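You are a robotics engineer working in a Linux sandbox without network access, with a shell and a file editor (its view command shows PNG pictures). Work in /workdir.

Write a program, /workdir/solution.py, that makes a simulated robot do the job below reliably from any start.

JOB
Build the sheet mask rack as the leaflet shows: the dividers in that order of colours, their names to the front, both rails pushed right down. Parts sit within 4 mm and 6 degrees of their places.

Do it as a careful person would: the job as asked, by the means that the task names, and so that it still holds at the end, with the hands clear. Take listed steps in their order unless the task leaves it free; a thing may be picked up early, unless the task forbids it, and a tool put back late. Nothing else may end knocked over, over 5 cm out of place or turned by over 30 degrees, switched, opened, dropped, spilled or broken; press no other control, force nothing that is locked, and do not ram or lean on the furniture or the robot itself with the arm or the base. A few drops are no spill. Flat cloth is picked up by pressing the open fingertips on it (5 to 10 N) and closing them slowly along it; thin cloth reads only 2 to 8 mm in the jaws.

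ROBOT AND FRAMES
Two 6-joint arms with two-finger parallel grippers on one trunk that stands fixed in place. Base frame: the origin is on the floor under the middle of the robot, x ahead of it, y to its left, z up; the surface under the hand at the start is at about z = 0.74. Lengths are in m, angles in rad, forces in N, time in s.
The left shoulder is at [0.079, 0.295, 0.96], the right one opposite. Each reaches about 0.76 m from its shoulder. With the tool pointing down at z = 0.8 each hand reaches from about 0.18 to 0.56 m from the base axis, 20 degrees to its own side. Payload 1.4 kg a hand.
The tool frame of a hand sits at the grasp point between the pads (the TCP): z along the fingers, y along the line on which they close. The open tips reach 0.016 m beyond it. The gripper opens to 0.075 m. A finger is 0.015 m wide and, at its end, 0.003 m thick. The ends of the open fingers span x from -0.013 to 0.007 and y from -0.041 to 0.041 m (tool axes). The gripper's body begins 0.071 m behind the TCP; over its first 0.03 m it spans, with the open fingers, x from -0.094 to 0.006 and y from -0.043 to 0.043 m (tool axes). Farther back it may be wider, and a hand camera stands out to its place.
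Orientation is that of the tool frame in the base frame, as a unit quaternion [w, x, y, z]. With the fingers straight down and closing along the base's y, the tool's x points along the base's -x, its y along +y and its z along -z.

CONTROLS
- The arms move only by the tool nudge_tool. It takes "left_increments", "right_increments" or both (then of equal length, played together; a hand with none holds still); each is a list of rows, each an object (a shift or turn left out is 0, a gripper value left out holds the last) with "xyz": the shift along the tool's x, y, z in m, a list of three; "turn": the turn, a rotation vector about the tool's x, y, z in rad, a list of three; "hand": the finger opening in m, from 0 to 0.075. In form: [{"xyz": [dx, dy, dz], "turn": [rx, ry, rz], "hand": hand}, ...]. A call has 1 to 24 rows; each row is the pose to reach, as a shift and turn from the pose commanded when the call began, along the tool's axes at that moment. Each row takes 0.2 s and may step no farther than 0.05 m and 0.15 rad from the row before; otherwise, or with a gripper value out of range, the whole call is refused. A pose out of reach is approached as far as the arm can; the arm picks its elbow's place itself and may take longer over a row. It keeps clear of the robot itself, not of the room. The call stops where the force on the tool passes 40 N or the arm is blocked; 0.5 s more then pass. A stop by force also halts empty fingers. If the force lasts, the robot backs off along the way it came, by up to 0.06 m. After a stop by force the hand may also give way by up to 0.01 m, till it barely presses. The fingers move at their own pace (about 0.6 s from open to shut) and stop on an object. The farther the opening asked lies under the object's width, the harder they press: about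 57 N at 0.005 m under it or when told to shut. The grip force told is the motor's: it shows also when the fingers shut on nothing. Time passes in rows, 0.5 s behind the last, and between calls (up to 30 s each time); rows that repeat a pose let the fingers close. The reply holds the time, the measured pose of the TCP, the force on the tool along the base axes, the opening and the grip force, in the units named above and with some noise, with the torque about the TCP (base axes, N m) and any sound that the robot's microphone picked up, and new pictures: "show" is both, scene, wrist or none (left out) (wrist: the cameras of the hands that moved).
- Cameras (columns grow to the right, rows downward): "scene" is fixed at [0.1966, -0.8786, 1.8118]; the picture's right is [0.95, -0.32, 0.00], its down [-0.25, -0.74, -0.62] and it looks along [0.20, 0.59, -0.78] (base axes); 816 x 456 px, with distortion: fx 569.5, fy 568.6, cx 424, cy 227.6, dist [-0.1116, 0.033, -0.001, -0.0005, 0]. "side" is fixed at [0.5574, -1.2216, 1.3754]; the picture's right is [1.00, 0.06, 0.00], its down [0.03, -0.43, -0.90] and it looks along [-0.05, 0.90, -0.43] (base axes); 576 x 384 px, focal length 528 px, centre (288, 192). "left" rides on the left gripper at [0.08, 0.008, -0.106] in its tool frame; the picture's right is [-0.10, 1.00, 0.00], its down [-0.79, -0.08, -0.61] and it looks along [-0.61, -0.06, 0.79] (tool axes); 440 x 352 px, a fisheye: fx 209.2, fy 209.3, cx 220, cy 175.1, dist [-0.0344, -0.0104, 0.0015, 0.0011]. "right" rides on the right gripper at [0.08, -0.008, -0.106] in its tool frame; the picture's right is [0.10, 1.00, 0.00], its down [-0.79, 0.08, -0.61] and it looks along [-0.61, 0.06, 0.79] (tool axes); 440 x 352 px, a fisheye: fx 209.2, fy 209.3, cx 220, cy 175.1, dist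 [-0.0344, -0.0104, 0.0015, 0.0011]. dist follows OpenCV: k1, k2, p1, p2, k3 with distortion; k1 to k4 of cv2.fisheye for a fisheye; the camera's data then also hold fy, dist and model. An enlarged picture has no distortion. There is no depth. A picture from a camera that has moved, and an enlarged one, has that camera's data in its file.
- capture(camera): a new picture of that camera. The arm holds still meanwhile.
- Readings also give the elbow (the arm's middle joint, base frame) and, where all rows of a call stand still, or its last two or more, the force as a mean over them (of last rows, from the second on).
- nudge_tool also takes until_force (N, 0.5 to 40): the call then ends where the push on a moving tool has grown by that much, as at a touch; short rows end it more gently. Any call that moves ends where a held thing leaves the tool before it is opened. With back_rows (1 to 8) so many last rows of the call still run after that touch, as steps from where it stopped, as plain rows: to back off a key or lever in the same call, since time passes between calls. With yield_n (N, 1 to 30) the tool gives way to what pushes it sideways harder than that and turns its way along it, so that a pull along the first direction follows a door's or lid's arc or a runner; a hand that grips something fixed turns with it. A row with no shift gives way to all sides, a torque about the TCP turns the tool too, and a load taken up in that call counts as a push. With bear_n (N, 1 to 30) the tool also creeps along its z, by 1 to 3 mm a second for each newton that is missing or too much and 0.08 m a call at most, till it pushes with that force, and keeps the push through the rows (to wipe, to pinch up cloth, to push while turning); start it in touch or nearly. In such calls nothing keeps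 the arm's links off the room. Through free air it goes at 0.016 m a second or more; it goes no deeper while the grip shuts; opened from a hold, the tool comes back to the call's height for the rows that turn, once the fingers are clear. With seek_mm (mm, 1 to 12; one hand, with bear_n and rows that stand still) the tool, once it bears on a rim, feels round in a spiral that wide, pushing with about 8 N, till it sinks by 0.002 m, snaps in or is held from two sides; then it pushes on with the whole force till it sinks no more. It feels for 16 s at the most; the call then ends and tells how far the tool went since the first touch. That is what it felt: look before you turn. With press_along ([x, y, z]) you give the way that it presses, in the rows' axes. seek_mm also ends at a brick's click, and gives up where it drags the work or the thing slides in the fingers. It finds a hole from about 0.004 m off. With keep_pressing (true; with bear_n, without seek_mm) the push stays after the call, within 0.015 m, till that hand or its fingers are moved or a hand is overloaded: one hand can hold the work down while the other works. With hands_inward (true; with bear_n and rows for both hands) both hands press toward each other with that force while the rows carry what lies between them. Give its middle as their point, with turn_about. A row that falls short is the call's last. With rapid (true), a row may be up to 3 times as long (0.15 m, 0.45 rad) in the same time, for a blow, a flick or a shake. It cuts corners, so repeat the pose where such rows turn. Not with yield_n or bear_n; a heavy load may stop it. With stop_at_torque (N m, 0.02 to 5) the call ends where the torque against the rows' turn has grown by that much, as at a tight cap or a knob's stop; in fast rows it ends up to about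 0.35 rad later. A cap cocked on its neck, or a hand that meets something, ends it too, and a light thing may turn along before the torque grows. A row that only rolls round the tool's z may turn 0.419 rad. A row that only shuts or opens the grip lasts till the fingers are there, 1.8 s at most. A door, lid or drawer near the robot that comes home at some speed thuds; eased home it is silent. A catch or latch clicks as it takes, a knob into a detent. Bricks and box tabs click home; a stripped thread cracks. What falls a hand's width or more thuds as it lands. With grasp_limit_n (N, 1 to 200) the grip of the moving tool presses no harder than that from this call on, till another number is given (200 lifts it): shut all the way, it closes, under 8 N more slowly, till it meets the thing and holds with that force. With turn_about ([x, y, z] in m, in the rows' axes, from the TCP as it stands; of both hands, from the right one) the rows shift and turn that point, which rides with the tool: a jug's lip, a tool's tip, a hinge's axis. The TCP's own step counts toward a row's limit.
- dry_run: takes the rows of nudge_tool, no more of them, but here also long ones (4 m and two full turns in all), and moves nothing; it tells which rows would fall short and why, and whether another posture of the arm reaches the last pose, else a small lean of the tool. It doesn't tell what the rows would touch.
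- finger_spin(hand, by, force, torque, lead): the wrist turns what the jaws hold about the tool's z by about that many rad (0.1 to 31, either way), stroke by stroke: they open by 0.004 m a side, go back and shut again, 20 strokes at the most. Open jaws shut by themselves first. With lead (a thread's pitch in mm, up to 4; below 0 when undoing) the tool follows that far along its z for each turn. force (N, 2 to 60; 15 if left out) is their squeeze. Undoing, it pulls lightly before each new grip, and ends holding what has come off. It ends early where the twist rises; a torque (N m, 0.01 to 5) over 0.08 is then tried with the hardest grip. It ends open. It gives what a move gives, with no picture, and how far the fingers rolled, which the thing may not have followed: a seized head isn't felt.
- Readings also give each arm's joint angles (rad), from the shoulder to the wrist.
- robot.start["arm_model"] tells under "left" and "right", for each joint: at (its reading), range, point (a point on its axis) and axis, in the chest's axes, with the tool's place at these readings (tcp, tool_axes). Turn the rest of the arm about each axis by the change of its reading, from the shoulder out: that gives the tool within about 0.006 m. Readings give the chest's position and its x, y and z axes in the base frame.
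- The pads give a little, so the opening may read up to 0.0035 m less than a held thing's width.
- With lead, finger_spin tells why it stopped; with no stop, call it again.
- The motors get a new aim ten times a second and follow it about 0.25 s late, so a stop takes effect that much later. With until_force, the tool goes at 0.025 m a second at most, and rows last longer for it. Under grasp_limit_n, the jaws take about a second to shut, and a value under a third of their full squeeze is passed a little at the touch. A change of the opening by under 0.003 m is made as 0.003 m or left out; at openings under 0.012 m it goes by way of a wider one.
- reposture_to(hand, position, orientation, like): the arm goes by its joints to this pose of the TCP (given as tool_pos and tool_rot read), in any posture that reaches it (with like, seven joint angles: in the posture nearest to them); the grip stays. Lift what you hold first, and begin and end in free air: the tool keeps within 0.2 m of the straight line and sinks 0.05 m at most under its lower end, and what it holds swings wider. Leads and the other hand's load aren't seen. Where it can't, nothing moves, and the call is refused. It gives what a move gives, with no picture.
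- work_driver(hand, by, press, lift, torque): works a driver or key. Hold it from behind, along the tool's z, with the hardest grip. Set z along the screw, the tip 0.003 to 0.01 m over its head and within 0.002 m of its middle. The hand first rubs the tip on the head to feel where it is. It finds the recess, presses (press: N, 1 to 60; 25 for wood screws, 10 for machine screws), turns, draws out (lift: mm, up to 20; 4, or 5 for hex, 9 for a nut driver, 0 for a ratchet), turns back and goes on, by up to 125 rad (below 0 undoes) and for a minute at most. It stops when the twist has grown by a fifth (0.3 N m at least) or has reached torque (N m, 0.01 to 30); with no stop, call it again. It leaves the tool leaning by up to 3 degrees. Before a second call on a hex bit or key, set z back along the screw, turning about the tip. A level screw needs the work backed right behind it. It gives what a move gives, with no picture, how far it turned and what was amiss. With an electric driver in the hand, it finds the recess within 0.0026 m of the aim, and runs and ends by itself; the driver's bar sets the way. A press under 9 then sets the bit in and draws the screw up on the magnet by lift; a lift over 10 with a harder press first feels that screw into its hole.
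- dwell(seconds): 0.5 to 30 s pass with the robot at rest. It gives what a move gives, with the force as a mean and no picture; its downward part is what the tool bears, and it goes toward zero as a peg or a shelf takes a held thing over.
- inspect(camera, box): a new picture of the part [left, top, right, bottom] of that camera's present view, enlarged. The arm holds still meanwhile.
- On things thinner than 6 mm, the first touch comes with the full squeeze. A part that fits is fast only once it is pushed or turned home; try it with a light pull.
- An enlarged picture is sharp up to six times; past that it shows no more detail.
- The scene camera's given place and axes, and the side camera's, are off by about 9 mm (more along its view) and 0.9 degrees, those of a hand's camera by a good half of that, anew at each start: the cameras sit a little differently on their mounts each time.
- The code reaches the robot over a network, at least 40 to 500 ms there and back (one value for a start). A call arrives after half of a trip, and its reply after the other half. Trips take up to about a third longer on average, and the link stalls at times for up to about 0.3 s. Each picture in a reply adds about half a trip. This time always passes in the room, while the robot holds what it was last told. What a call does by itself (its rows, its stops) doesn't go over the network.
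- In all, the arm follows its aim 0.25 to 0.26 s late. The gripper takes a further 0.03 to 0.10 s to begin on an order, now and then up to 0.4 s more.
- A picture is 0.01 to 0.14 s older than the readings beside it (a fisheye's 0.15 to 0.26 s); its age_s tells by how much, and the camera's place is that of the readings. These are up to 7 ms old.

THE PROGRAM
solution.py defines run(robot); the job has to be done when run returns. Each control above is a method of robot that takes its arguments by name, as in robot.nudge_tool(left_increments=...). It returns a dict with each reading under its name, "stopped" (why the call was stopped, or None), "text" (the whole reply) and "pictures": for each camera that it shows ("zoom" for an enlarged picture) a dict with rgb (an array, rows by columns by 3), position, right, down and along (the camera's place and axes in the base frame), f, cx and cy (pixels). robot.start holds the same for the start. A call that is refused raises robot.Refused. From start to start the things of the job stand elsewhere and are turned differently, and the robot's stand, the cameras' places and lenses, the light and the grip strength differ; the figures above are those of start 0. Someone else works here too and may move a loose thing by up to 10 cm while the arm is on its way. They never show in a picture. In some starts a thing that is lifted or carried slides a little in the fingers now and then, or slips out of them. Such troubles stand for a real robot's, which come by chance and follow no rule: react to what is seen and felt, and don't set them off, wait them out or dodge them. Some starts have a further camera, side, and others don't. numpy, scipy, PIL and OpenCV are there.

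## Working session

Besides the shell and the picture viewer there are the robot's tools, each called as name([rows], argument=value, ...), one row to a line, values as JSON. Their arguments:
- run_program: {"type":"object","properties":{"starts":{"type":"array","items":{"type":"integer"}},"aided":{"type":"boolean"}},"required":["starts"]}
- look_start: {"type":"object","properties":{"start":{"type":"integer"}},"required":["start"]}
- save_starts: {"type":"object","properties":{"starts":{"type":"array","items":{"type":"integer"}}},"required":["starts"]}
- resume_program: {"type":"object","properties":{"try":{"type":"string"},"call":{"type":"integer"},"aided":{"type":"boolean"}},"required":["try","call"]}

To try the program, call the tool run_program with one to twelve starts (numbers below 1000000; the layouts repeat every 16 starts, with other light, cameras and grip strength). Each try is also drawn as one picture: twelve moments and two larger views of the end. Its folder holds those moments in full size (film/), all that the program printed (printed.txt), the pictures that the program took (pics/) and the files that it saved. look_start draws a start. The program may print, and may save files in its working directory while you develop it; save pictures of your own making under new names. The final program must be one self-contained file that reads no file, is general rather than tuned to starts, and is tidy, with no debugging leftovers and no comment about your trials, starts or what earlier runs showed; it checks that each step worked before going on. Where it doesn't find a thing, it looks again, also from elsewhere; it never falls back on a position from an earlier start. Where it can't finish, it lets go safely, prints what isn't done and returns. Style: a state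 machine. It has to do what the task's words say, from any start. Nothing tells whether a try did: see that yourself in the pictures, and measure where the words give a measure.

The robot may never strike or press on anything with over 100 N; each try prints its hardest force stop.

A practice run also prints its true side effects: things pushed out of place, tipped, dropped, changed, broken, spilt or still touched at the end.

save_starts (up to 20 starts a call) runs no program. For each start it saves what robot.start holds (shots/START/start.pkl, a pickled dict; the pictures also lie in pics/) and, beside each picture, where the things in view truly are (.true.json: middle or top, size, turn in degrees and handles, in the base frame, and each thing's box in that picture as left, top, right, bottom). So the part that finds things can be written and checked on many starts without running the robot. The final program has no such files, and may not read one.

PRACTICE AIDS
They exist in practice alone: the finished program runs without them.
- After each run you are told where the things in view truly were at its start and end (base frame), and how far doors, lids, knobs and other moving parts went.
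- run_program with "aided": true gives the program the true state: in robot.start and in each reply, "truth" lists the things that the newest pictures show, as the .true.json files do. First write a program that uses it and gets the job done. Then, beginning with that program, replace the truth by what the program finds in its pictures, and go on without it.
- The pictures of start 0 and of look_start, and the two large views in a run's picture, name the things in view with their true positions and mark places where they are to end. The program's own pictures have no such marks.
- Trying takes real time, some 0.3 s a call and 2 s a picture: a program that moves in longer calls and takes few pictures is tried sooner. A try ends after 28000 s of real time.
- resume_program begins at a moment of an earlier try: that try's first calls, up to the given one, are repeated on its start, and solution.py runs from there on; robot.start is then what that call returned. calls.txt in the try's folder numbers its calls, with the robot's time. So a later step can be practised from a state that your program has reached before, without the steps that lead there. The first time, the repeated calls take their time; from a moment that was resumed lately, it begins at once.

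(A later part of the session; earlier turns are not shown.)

View /workdir/v/a.png

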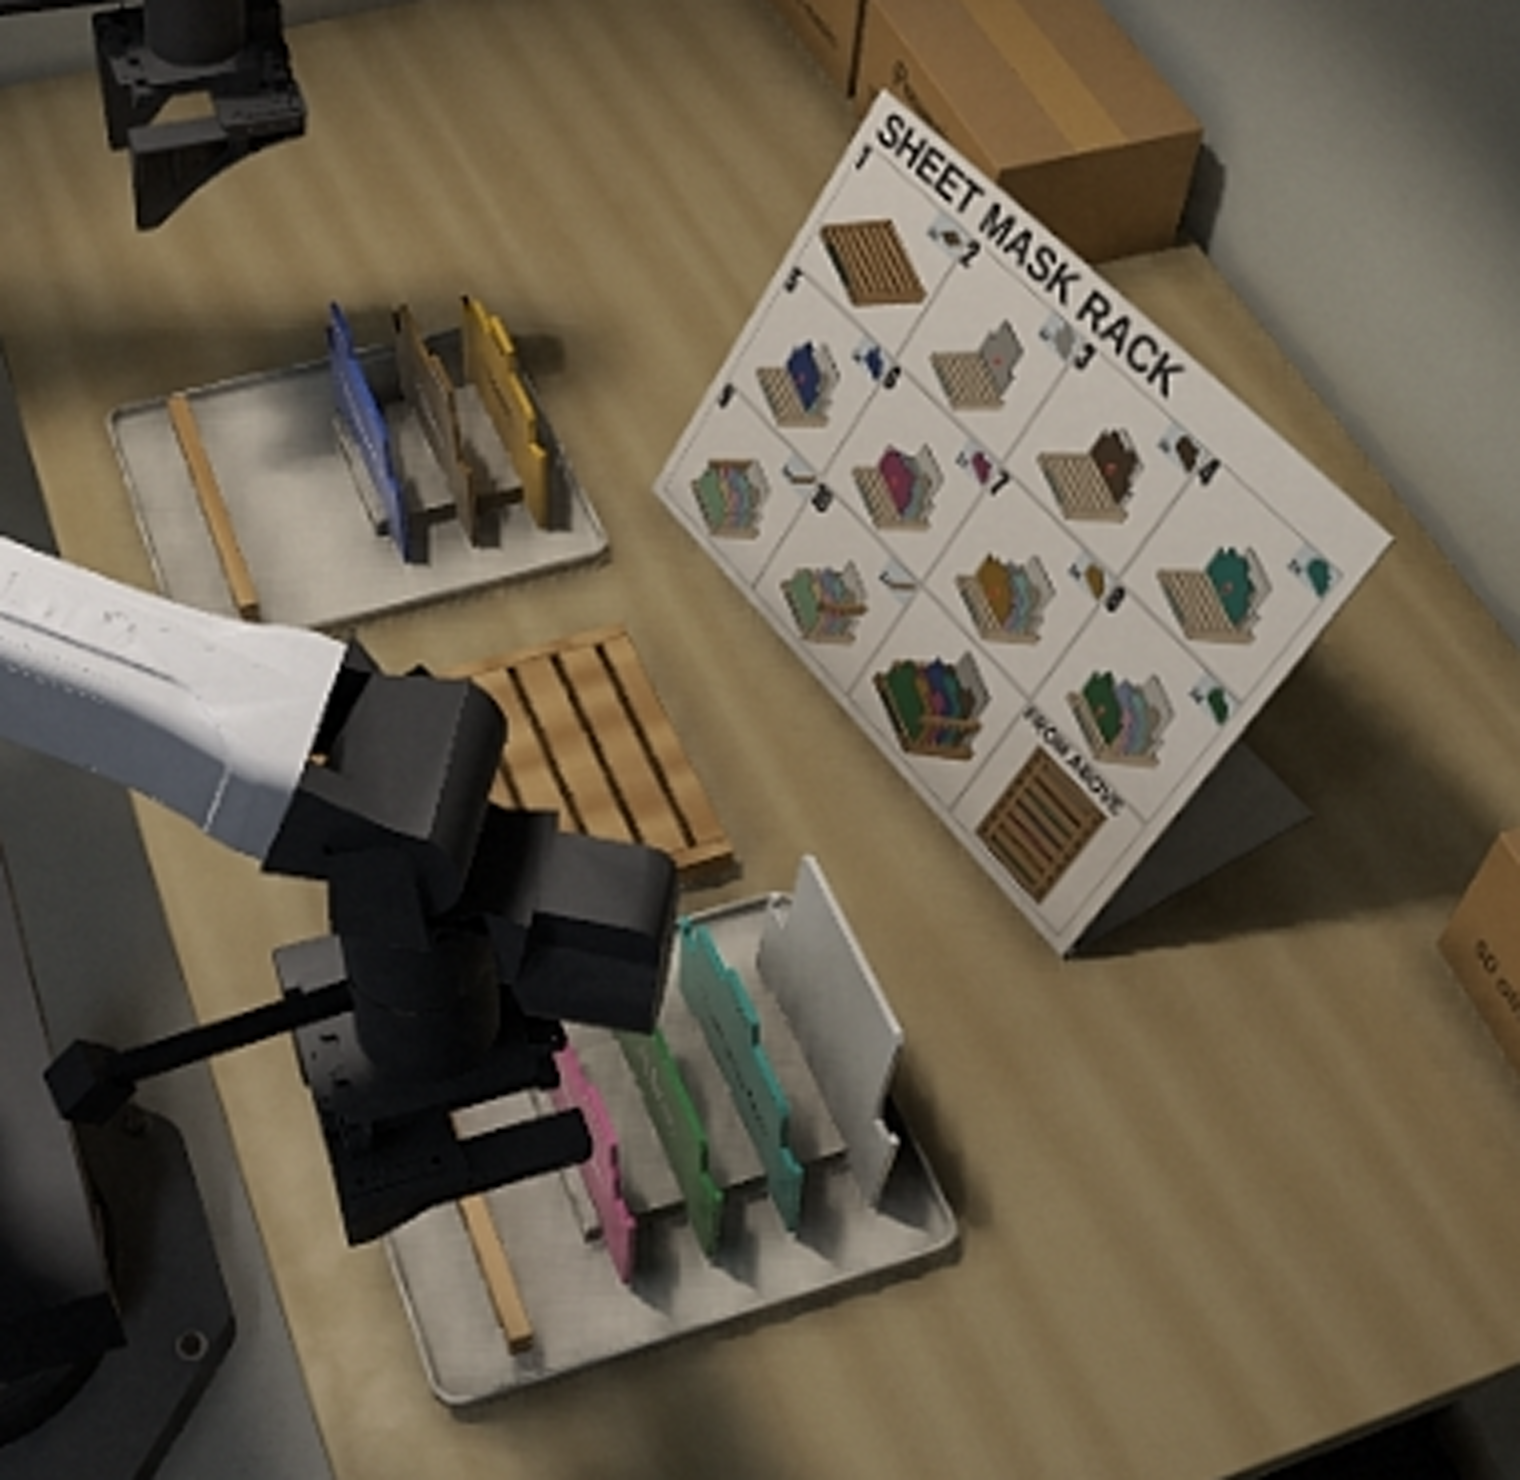

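View /workdir/v/b.png

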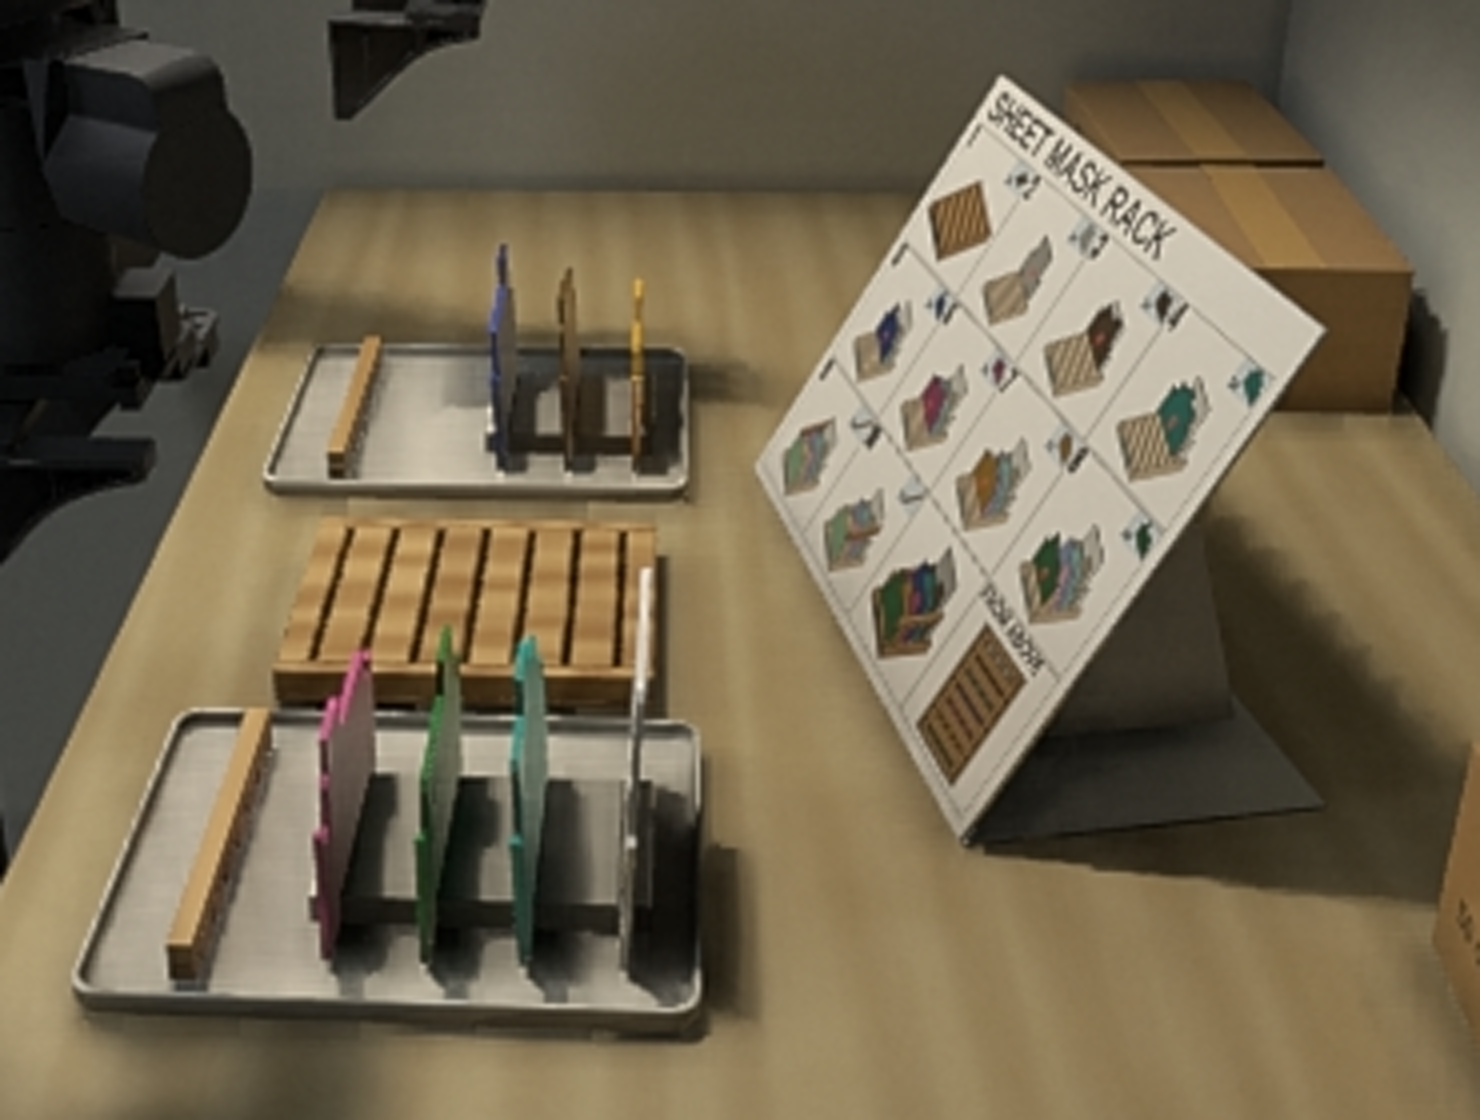

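View /workdir/v/c.png

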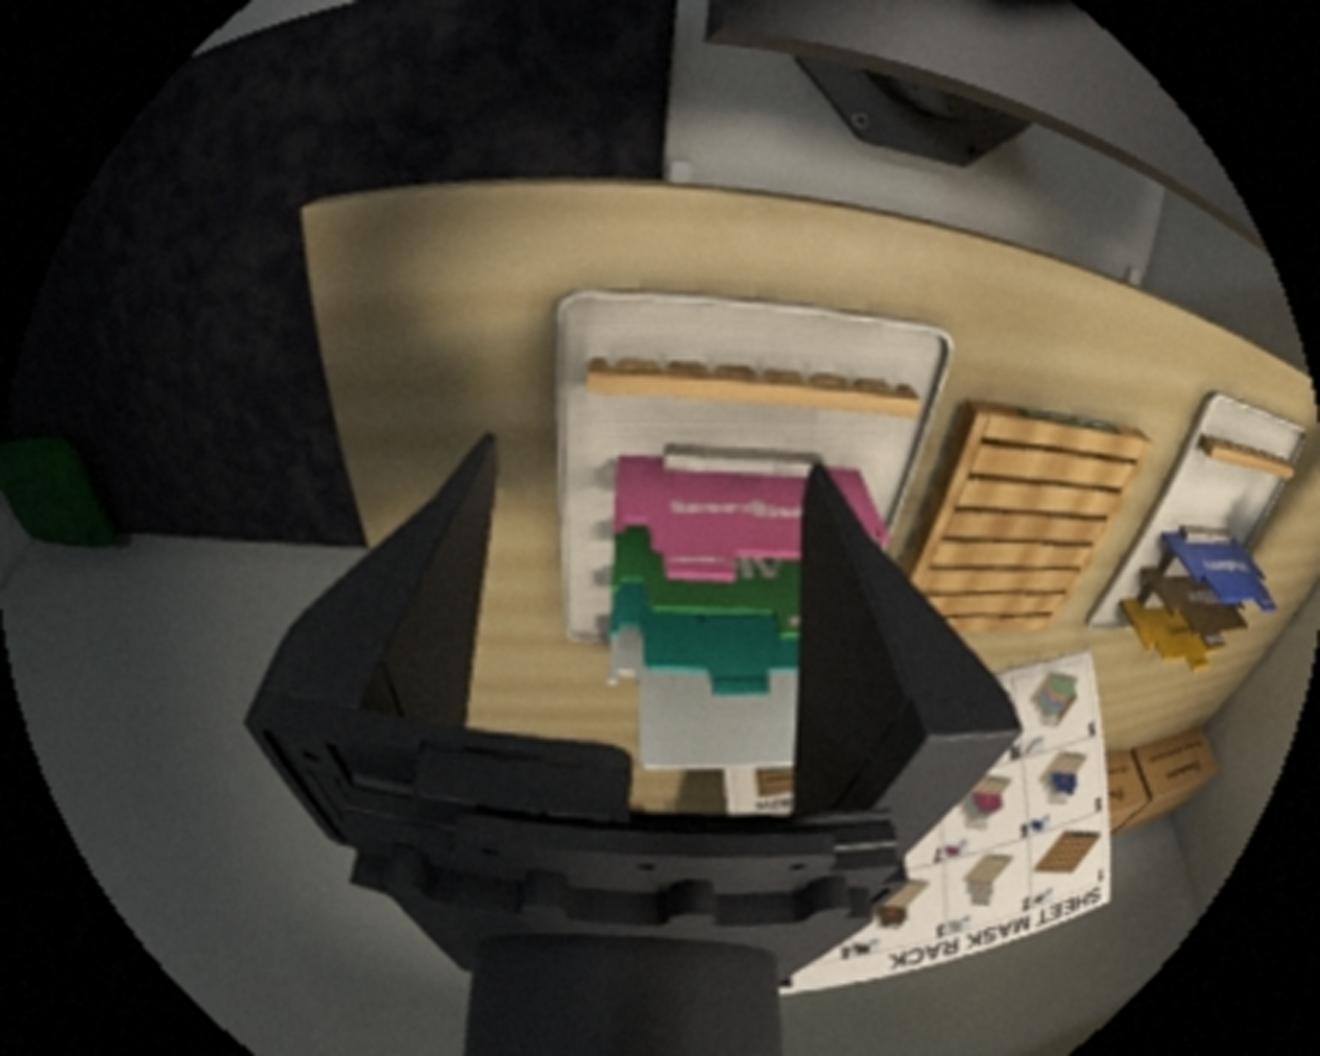

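View /workdir/v/d.png

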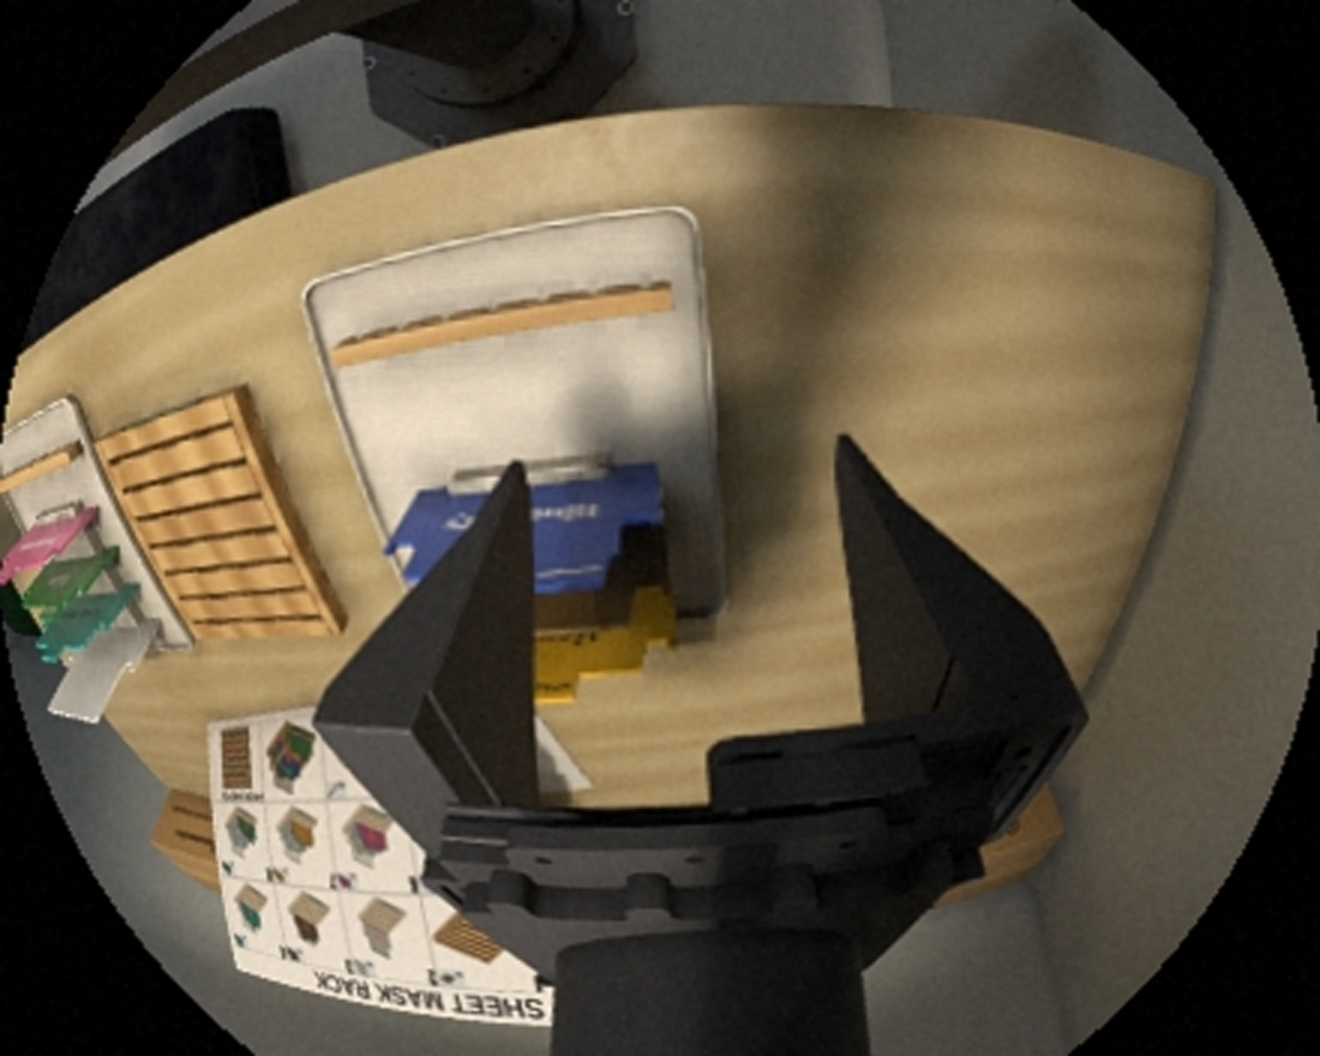

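```bash
cd /workdir; python3 -c "
import cv2,numpy as np,os
ims=[cv2.imread(f'shots/{s}/pics/000_scene.png') for s in range(16)]
print([i.shape for i in ims])
print([os.path.exists(f'shots/{s}/pics/000_side.png') for s in range(16)])
ims=[cv2.resize(i[20:450,230:730],None,fx=1,fy=1) for i in ims]
cv2.imwrite('v/a.png',np.vstack([np.hstack(ims[i*4:i*4+4]) for i in range(4)]))
"
cat > solution.py <<'E'
import numpy as np, cv2
def run(robot):
    def z(cam,box,name):
        r=robot.inspect(camera=cam,box=box)
        p=r['pictures']['zoom']
        print(name,{k:(v.shape if k=='rgb' else v) for k,v in p.items()})
        print(r['text'])
    z('scene',[460,70,650,290],'leaf')
    z('scene',[470,80,570,180],'leaf')
    z('scene',[540,120,650,230],'leaf')
    z('scene',[460,150,560,250],'leaf')
    z('scene',[500,200,600,300],'leaf')
    z('side',[160,220,340,340],'t')
    z('side',[210,130,340,260],'t')
    z('right',[180,90,320,260],'t')
    z('right',[290,110,400,220],'t')
    z('left',[90,60,250,240],'t')
E
```

```text
[(456, 816, 3), (456, 816, 3), (456, 816, 3), (456, 816, 3), (456, 816, 3), (456, 816, 3), (456, 816, 3), (456, 816, 3), (456, 816, 3), (456, 816, 3), (456, 816, 3), (456, 816, 3), (456, 816, 3), (456, 816, 3), (456, 816, 3), (456, 816, 3)]
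[True, True, True, True, True, True, True, True, True, True, True, True, True, True, True, True]
```

View /workdir/v/a.png

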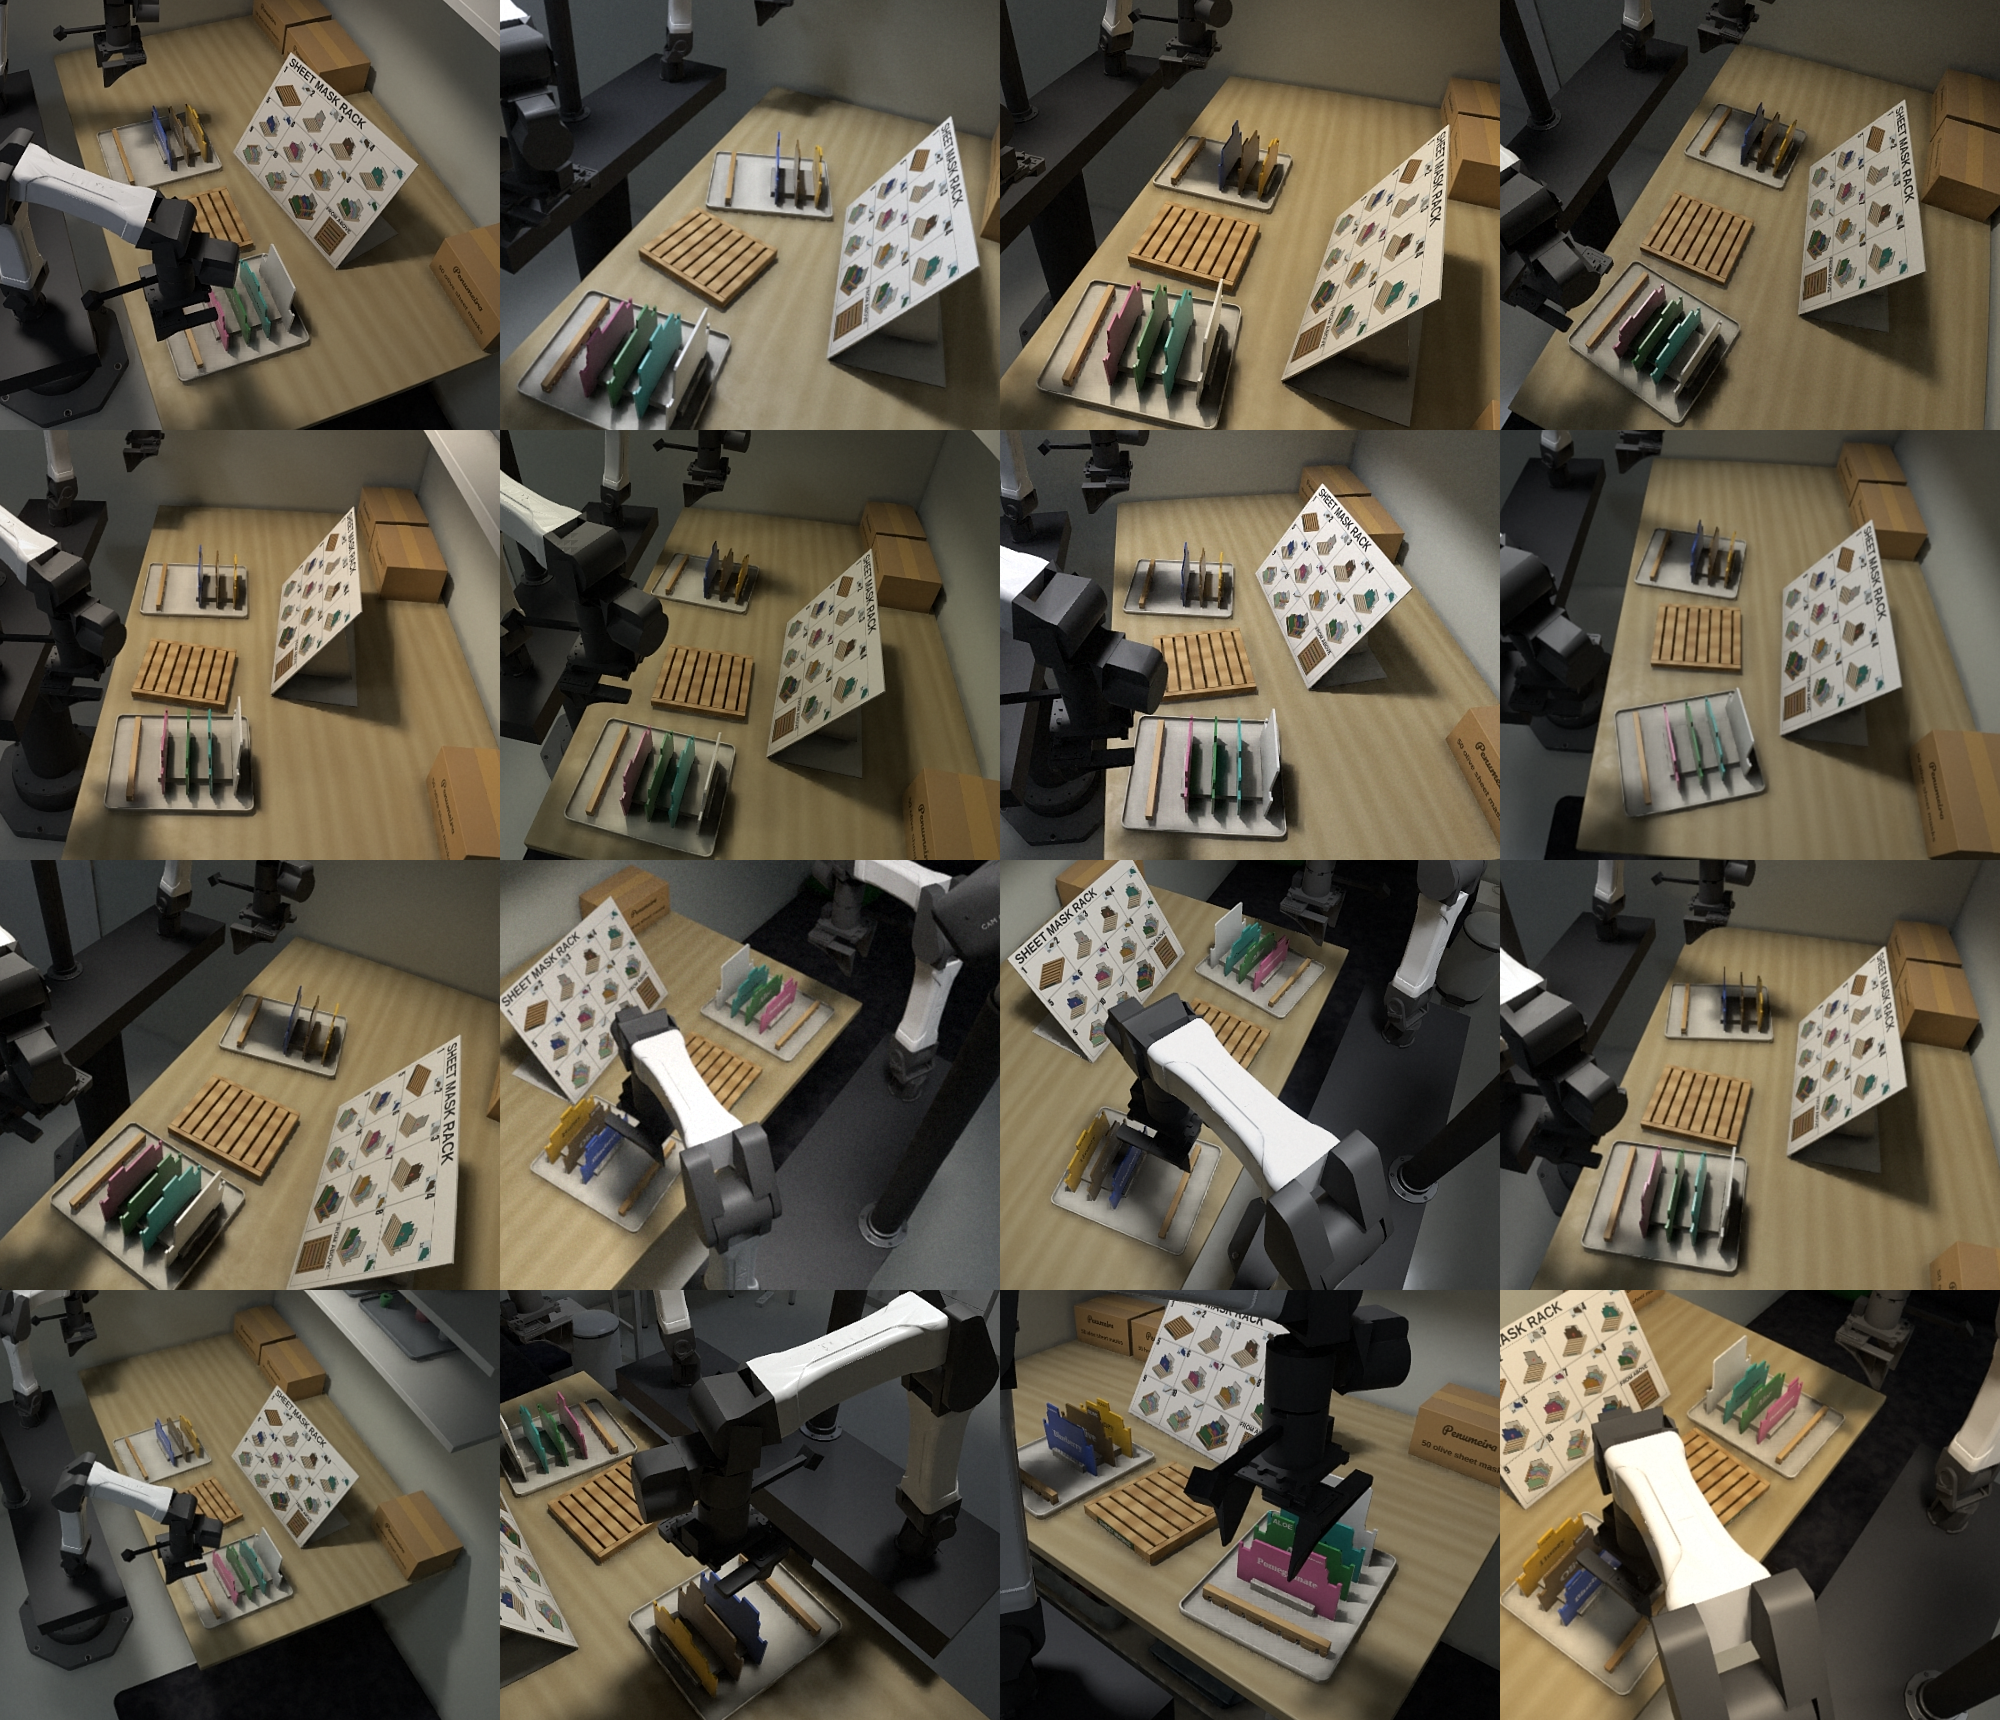

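run_program(starts=[0], aided=true)

```text
start 0: the program ran to its end; ended at 2 s after 10 calls; force stops 0; side effects: none; picture: runs/002_start0/film.png
truly, at the start (base frame, m): grooved base middle [0.45, -0.15, 0.751], turned -90.0 degrees; back plate middle [0.546, -0.382, 0.811], turned -90.0 degrees; olive divider middle [0.491, 0.122, 0.801], turned -90.0 degrees; cucumber divider middle [0.496, -0.382, 0.801], turned -90.0 degrees; blueberry divider middle [0.446, 0.122, 0.801], turned -90.0 degrees; pomegranate divider middle [0.408, -0.381, 0.795], turned -90.0 degrees; honey divider middle [0.538, 0.122, 0.795], turned -90.0 degrees; aloe divider middle [0.453, -0.382, 0.795], turned -90.0 degrees; notched rail middle [0.341, 0.122, 0.755], turned 0.0 degrees; notched rail middle [0.346, -0.381, 0.755], turned 0.0 degrees; left file tray middle [0.433, 0.122, 0.75], turned -90.0 degrees; right file tray middle [0.438, -0.381, 0.75], turned -90.0 degrees
truly, at the end (base frame, m): grooved base middle [0.45, -0.15, 0.751], turned -90.0 degrees; back plate middle [0.546, -0.382, 0.811], turned -90.0 degrees; olive divider middle [0.491, 0.122, 0.801], turned -90.0 degrees; cucumber divider middle [0.496, -0.382, 0.801], turned -90.0 degrees; blueberry divider middle [0.446, 0.122, 0.801], turned -90.0 degrees; pomegranate divider middle [0.408, -0.381, 0.795], turned -90.0 degrees; honey divider middle [0.538, 0.122, 0.795], turned -90.0 degrees; aloe divider middle [0.453, -0.382, 0.795], turned -90.0 degrees; notched rail middle [0.341, 0.122, 0.755], turned 0.0 degrees; notched rail middle [0.346, -0.381, 0.755], turned 0.0 degrees; left file tray middle [0.433, 0.122, 0.75], turned -90.0 degrees; right file tray middle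 [0.438, -0.381, 0.75], turned -90.0 degrees
3 times; it has an f, cx and cy of its own
leaf {'position': array([ 0.1966, -0.8786,  1.8118]), 'right': array([ 0.9469, -0.3216,  0.    ]), 'down': array([-0.2516, -0.7407, -0.6229]), 'along': array([ 0.2003,  0.5898, -0.7823]), 'f': 2290.2, 'cx': -290.9, 'cy': 442.2, 'age_s': 0.125, 'rgb': (453, 816, 3)}
4.02 times; it has an f, cx and cy of its own
leaf {'position': array([ 0.1966, -0.8786,  1.8118]), 'right': array([ 0.9469, -0.3216,  0.    ]), 'down': array([-0.2516, -0.7407, -0.6229]), 'along': array([ 0.2003,  0.5898, -0.7823]), 'f': 2552.8, 'cx': 19.5, 'cy': 351.2, 'age_s': 0.104, 'rgb': (453, 816, 3)}
4.48 times; it has an f, cx and cy of its own
leaf {'position': array([ 0.1966, -0.8786,  1.8118]), 'right': array([ 0.9469, -0.3216,  0.    ]), 'down': array([-0.2516, -0.7407, -0.6229]), 'along': array([ 0.2003,  0.5898, -0.7823]), 'f': 2541.6, 'cx': -160.2, 'cy': 124.3, 'age_s': 0.107, 'rgb': (453, 816, 3)}
4.46 times; it has an f, cx and cy of its own
t {'position': array([ 0.5574, -1.2216,  1.3754]), 'right': array([0.9982, 0.0602, 0.    ]), 'down': array([ 0.0261, -0.433 , -0.901 ]), 'along': array([-0.0542,  0.8994, -0.4338]), 'f': 1688.1, 'cx': 409.6, 'cy': -89.6, 'age_s': 0.115, 'rgb': (384, 576, 3)}
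3.20 times; it has an f, cx and cy of its own
t {'position': array([ 0.5574, -1.2216,  1.3754]), 'right': array([0.9982, 0.0602, 0.    ]), 'down': array([ 0.0261, -0.433 , -0.901 ]), 'along': array([-0.0542,  0.8994, -0.4338]), 'f': 1558.2, 'cx': 326.4, 'cy': 183.1, 'age_s': 0.094, 'rgb': (384, 576, 3)}
2.95 times; it has an f, cx and cy of its own
t {'position': array([ 0.193 , -0.4559,  1.0703]), 'right': array([-0.0946,  0.9955, -0.0109]), 'down': array([0.7882, 0.0816, 0.61  ]), 'along': array([ 0.6082,  0.0491, -0.7923]), 'f': 459.0, 'cx': 137.7, 'cy': 220.1, 'age_s': 0.179, 'rgb': (440, 440, 3)}
2.19 times; it has an f, cx and cy of its own
t {'position': array([ 0.193 , -0.4559,  1.0703]), 'right': array([-0.0946,  0.9955, -0.0109]), 'down': array([0.7882, 0.0816, 0.61  ]), 'along': array([ 0.6082,  0.0491, -0.7923]), 'f': 454.7, 'cx': -158.9, 'cy': 256.0, 'age_s': 0.192, 'rgb': (440, 440, 3)}
2.17 times; it has an f, cx and cy of its own
t {'position': array([0.2559, 0.2167, 1.0694]), 'right': array([ 0.0992,  0.995 , -0.0062]), 'down': array([ 0.7844, -0.0744,  0.6158]), 'along': array([ 0.6123, -0.0659, -0.7879]), 'f': 384.3, 'cx': 353.9, 'cy': 292.8, 'age_s': 0.234, 'rgb': (440, 440, 3)}
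1.84 times; it has an f, cx and cy of its own
```

```bash
cd /workdir; ls runs/* runs/002_start0/*; cat runs/002_start0/calls.txt; head -c 1500 runs/002_start0/printed.txt; python3 -c "
import cv2,numpy as np,glob
fs=sorted(glob.glob('runs/002_start0/pics/*zoom.png'));print(fs)
ims=[cv2.imread(f) for f in fs]
cv2.imwrite('v/a.png',np.vstack([np.hstack(ims[1:3]),np.hstack(ims[3:5])]))
cv2.imwrite('v/b.png',cv2.resize(np.hstack(ims[7:10]),None,fx=1.5,fy=1.5))
"
```

```text
runs/002_start0/calls.txt
runs/002_start0/film.png
runs/002_start0/printed.txt
runs/002_start0/solution.py

runs/002_start0:
calls.txt
film
film.png
pics
printed.txt
solution.py

runs/002_start0/film:
00_0s.png
01_0s.png
02_0s.png
03_0s.png
04_0s.png
05_0s.png
06_2s.png
07_2s.png
08_2s.png
09_2s.png
10_2s.png
11_2s.png

runs/002_start0/pics:
000_left.json
000_left.png
000_right.json
000_right.png
000_scene.json
000_scene.png
000_side.json
000_side.png
001_zoom.json
001_zoom.png
002_zoom.json
002_zoom.png
003_zoom.json
003_zoom.png
004_zoom.json
004_zoom.png
005_zoom.json
005_zoom.png
006_zoom.json
006_zoom.png
007_zoom.json
007_zoom.png
008_zoom.json
008_zoom.png
009_zoom.json
009_zoom.png
010_zoom.json
010_zoom.png
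1 0.1 s inspect
2 0.3 s inspect
3 0.5 s inspect
4 0.6 s inspect
5 0.8 s inspect
6 1.0 s inspect
7 1.2 s inspect
8 1.4 s inspect
9 1.6 s inspect
10 1.7 s inspect
leaf {'position': array([ 0.1966, -0.8786,  1.8118]), 'right': array([ 0.9469, -0.3216,  0.    ]), 'down': array([-0.2516, -0.7407, -0.6229]), 'along': array([ 0.2003,  0.5898, -0.7823]), 'f': 1142.4, 'cx': 139.1, 'cy': 324.5, 'age_s': 0.1, 'rgb': (453, 816, 3)}
2.01 times; it has an f, cx and cy of its own
leaf {'position': array([ 0.1966, -0.8786,  1.8118]), 'right': array([ 0.9469, -0.3216,  0.    ]), 'down': array([-0.2516, -0.7407, -0.6229]), 'along': array([ 0.2003,  0.5898, -0.7823]), 'f': 2521.7, 'cx': -22.1, 'cy': 663.9, 'age_s': 0.112, 'rgb': (453, 816, 3)}
4.43 times; it has an f, cx and cy of its own
leaf {'position': array([ 0.1966, -0.8786,  1.8118]), 'right': array([ 0.9469, -0.3216,  0.    ]), 'down': array([-0.2516, -0.7407, -0.6229]), 'along': array([ 0.2003,  0.5898, -0.7823]), 'f': 2290.2, 'cx': -290.9, 'cy': 442.2, 'age_s': 0.125, 'rgb': (453, 816, 3)}
4.02 times; it has an f, cx and cy of its own
leaf {'position': array([ 0.1966, -0.8786,  1.8118]), 'right': array([ 0.9469, -0.3216,  0.    ]), 'down': array([-0.2516, -0.7407, -0.6229]), 'along': array([ 0.2003,  0.5898, -0.7823]), 'f': 2552.8, 'cx': 19.5, 'cy': 351.2, 'age_s': 0.104, 'rgb': (453, 816, 3)}
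4.48 times; it has an f, cx and cy of its own
leaf {'position': array([ 0.1966, -0.8786,  1.8118]), 'right': array([ 0.9469, -0.3216,  0.    ]), 'down': array([-0.2516, -0.7407, -0.6229]), 'along': array([ 0.2003,  0.5898, -0.7823]), 'f': 2541.6, 'cx': -160.2, 'cy': 124.3, 'age_s': 0.107, 'rgb': (453, 8['runs/002_start0/pics/001_zoom.png', 'runs/002_start0/pics/002_zoom.png', 'runs/002_start0/pics/003_zoom.png', 'runs/002_start0/pics/004_zoom.png', 'runs/002_start0/pics/005_zoom.png', 'runs/002_start0/pics/006_zoom.png', 'runs/002_start0/pics/007_zoom.png', 'runs/002_start0/pics/008_zoom.png', 'runs/002_start0/pics/009_zoom.png', 'runs/002_start0/pics/010_zoom.png']
```

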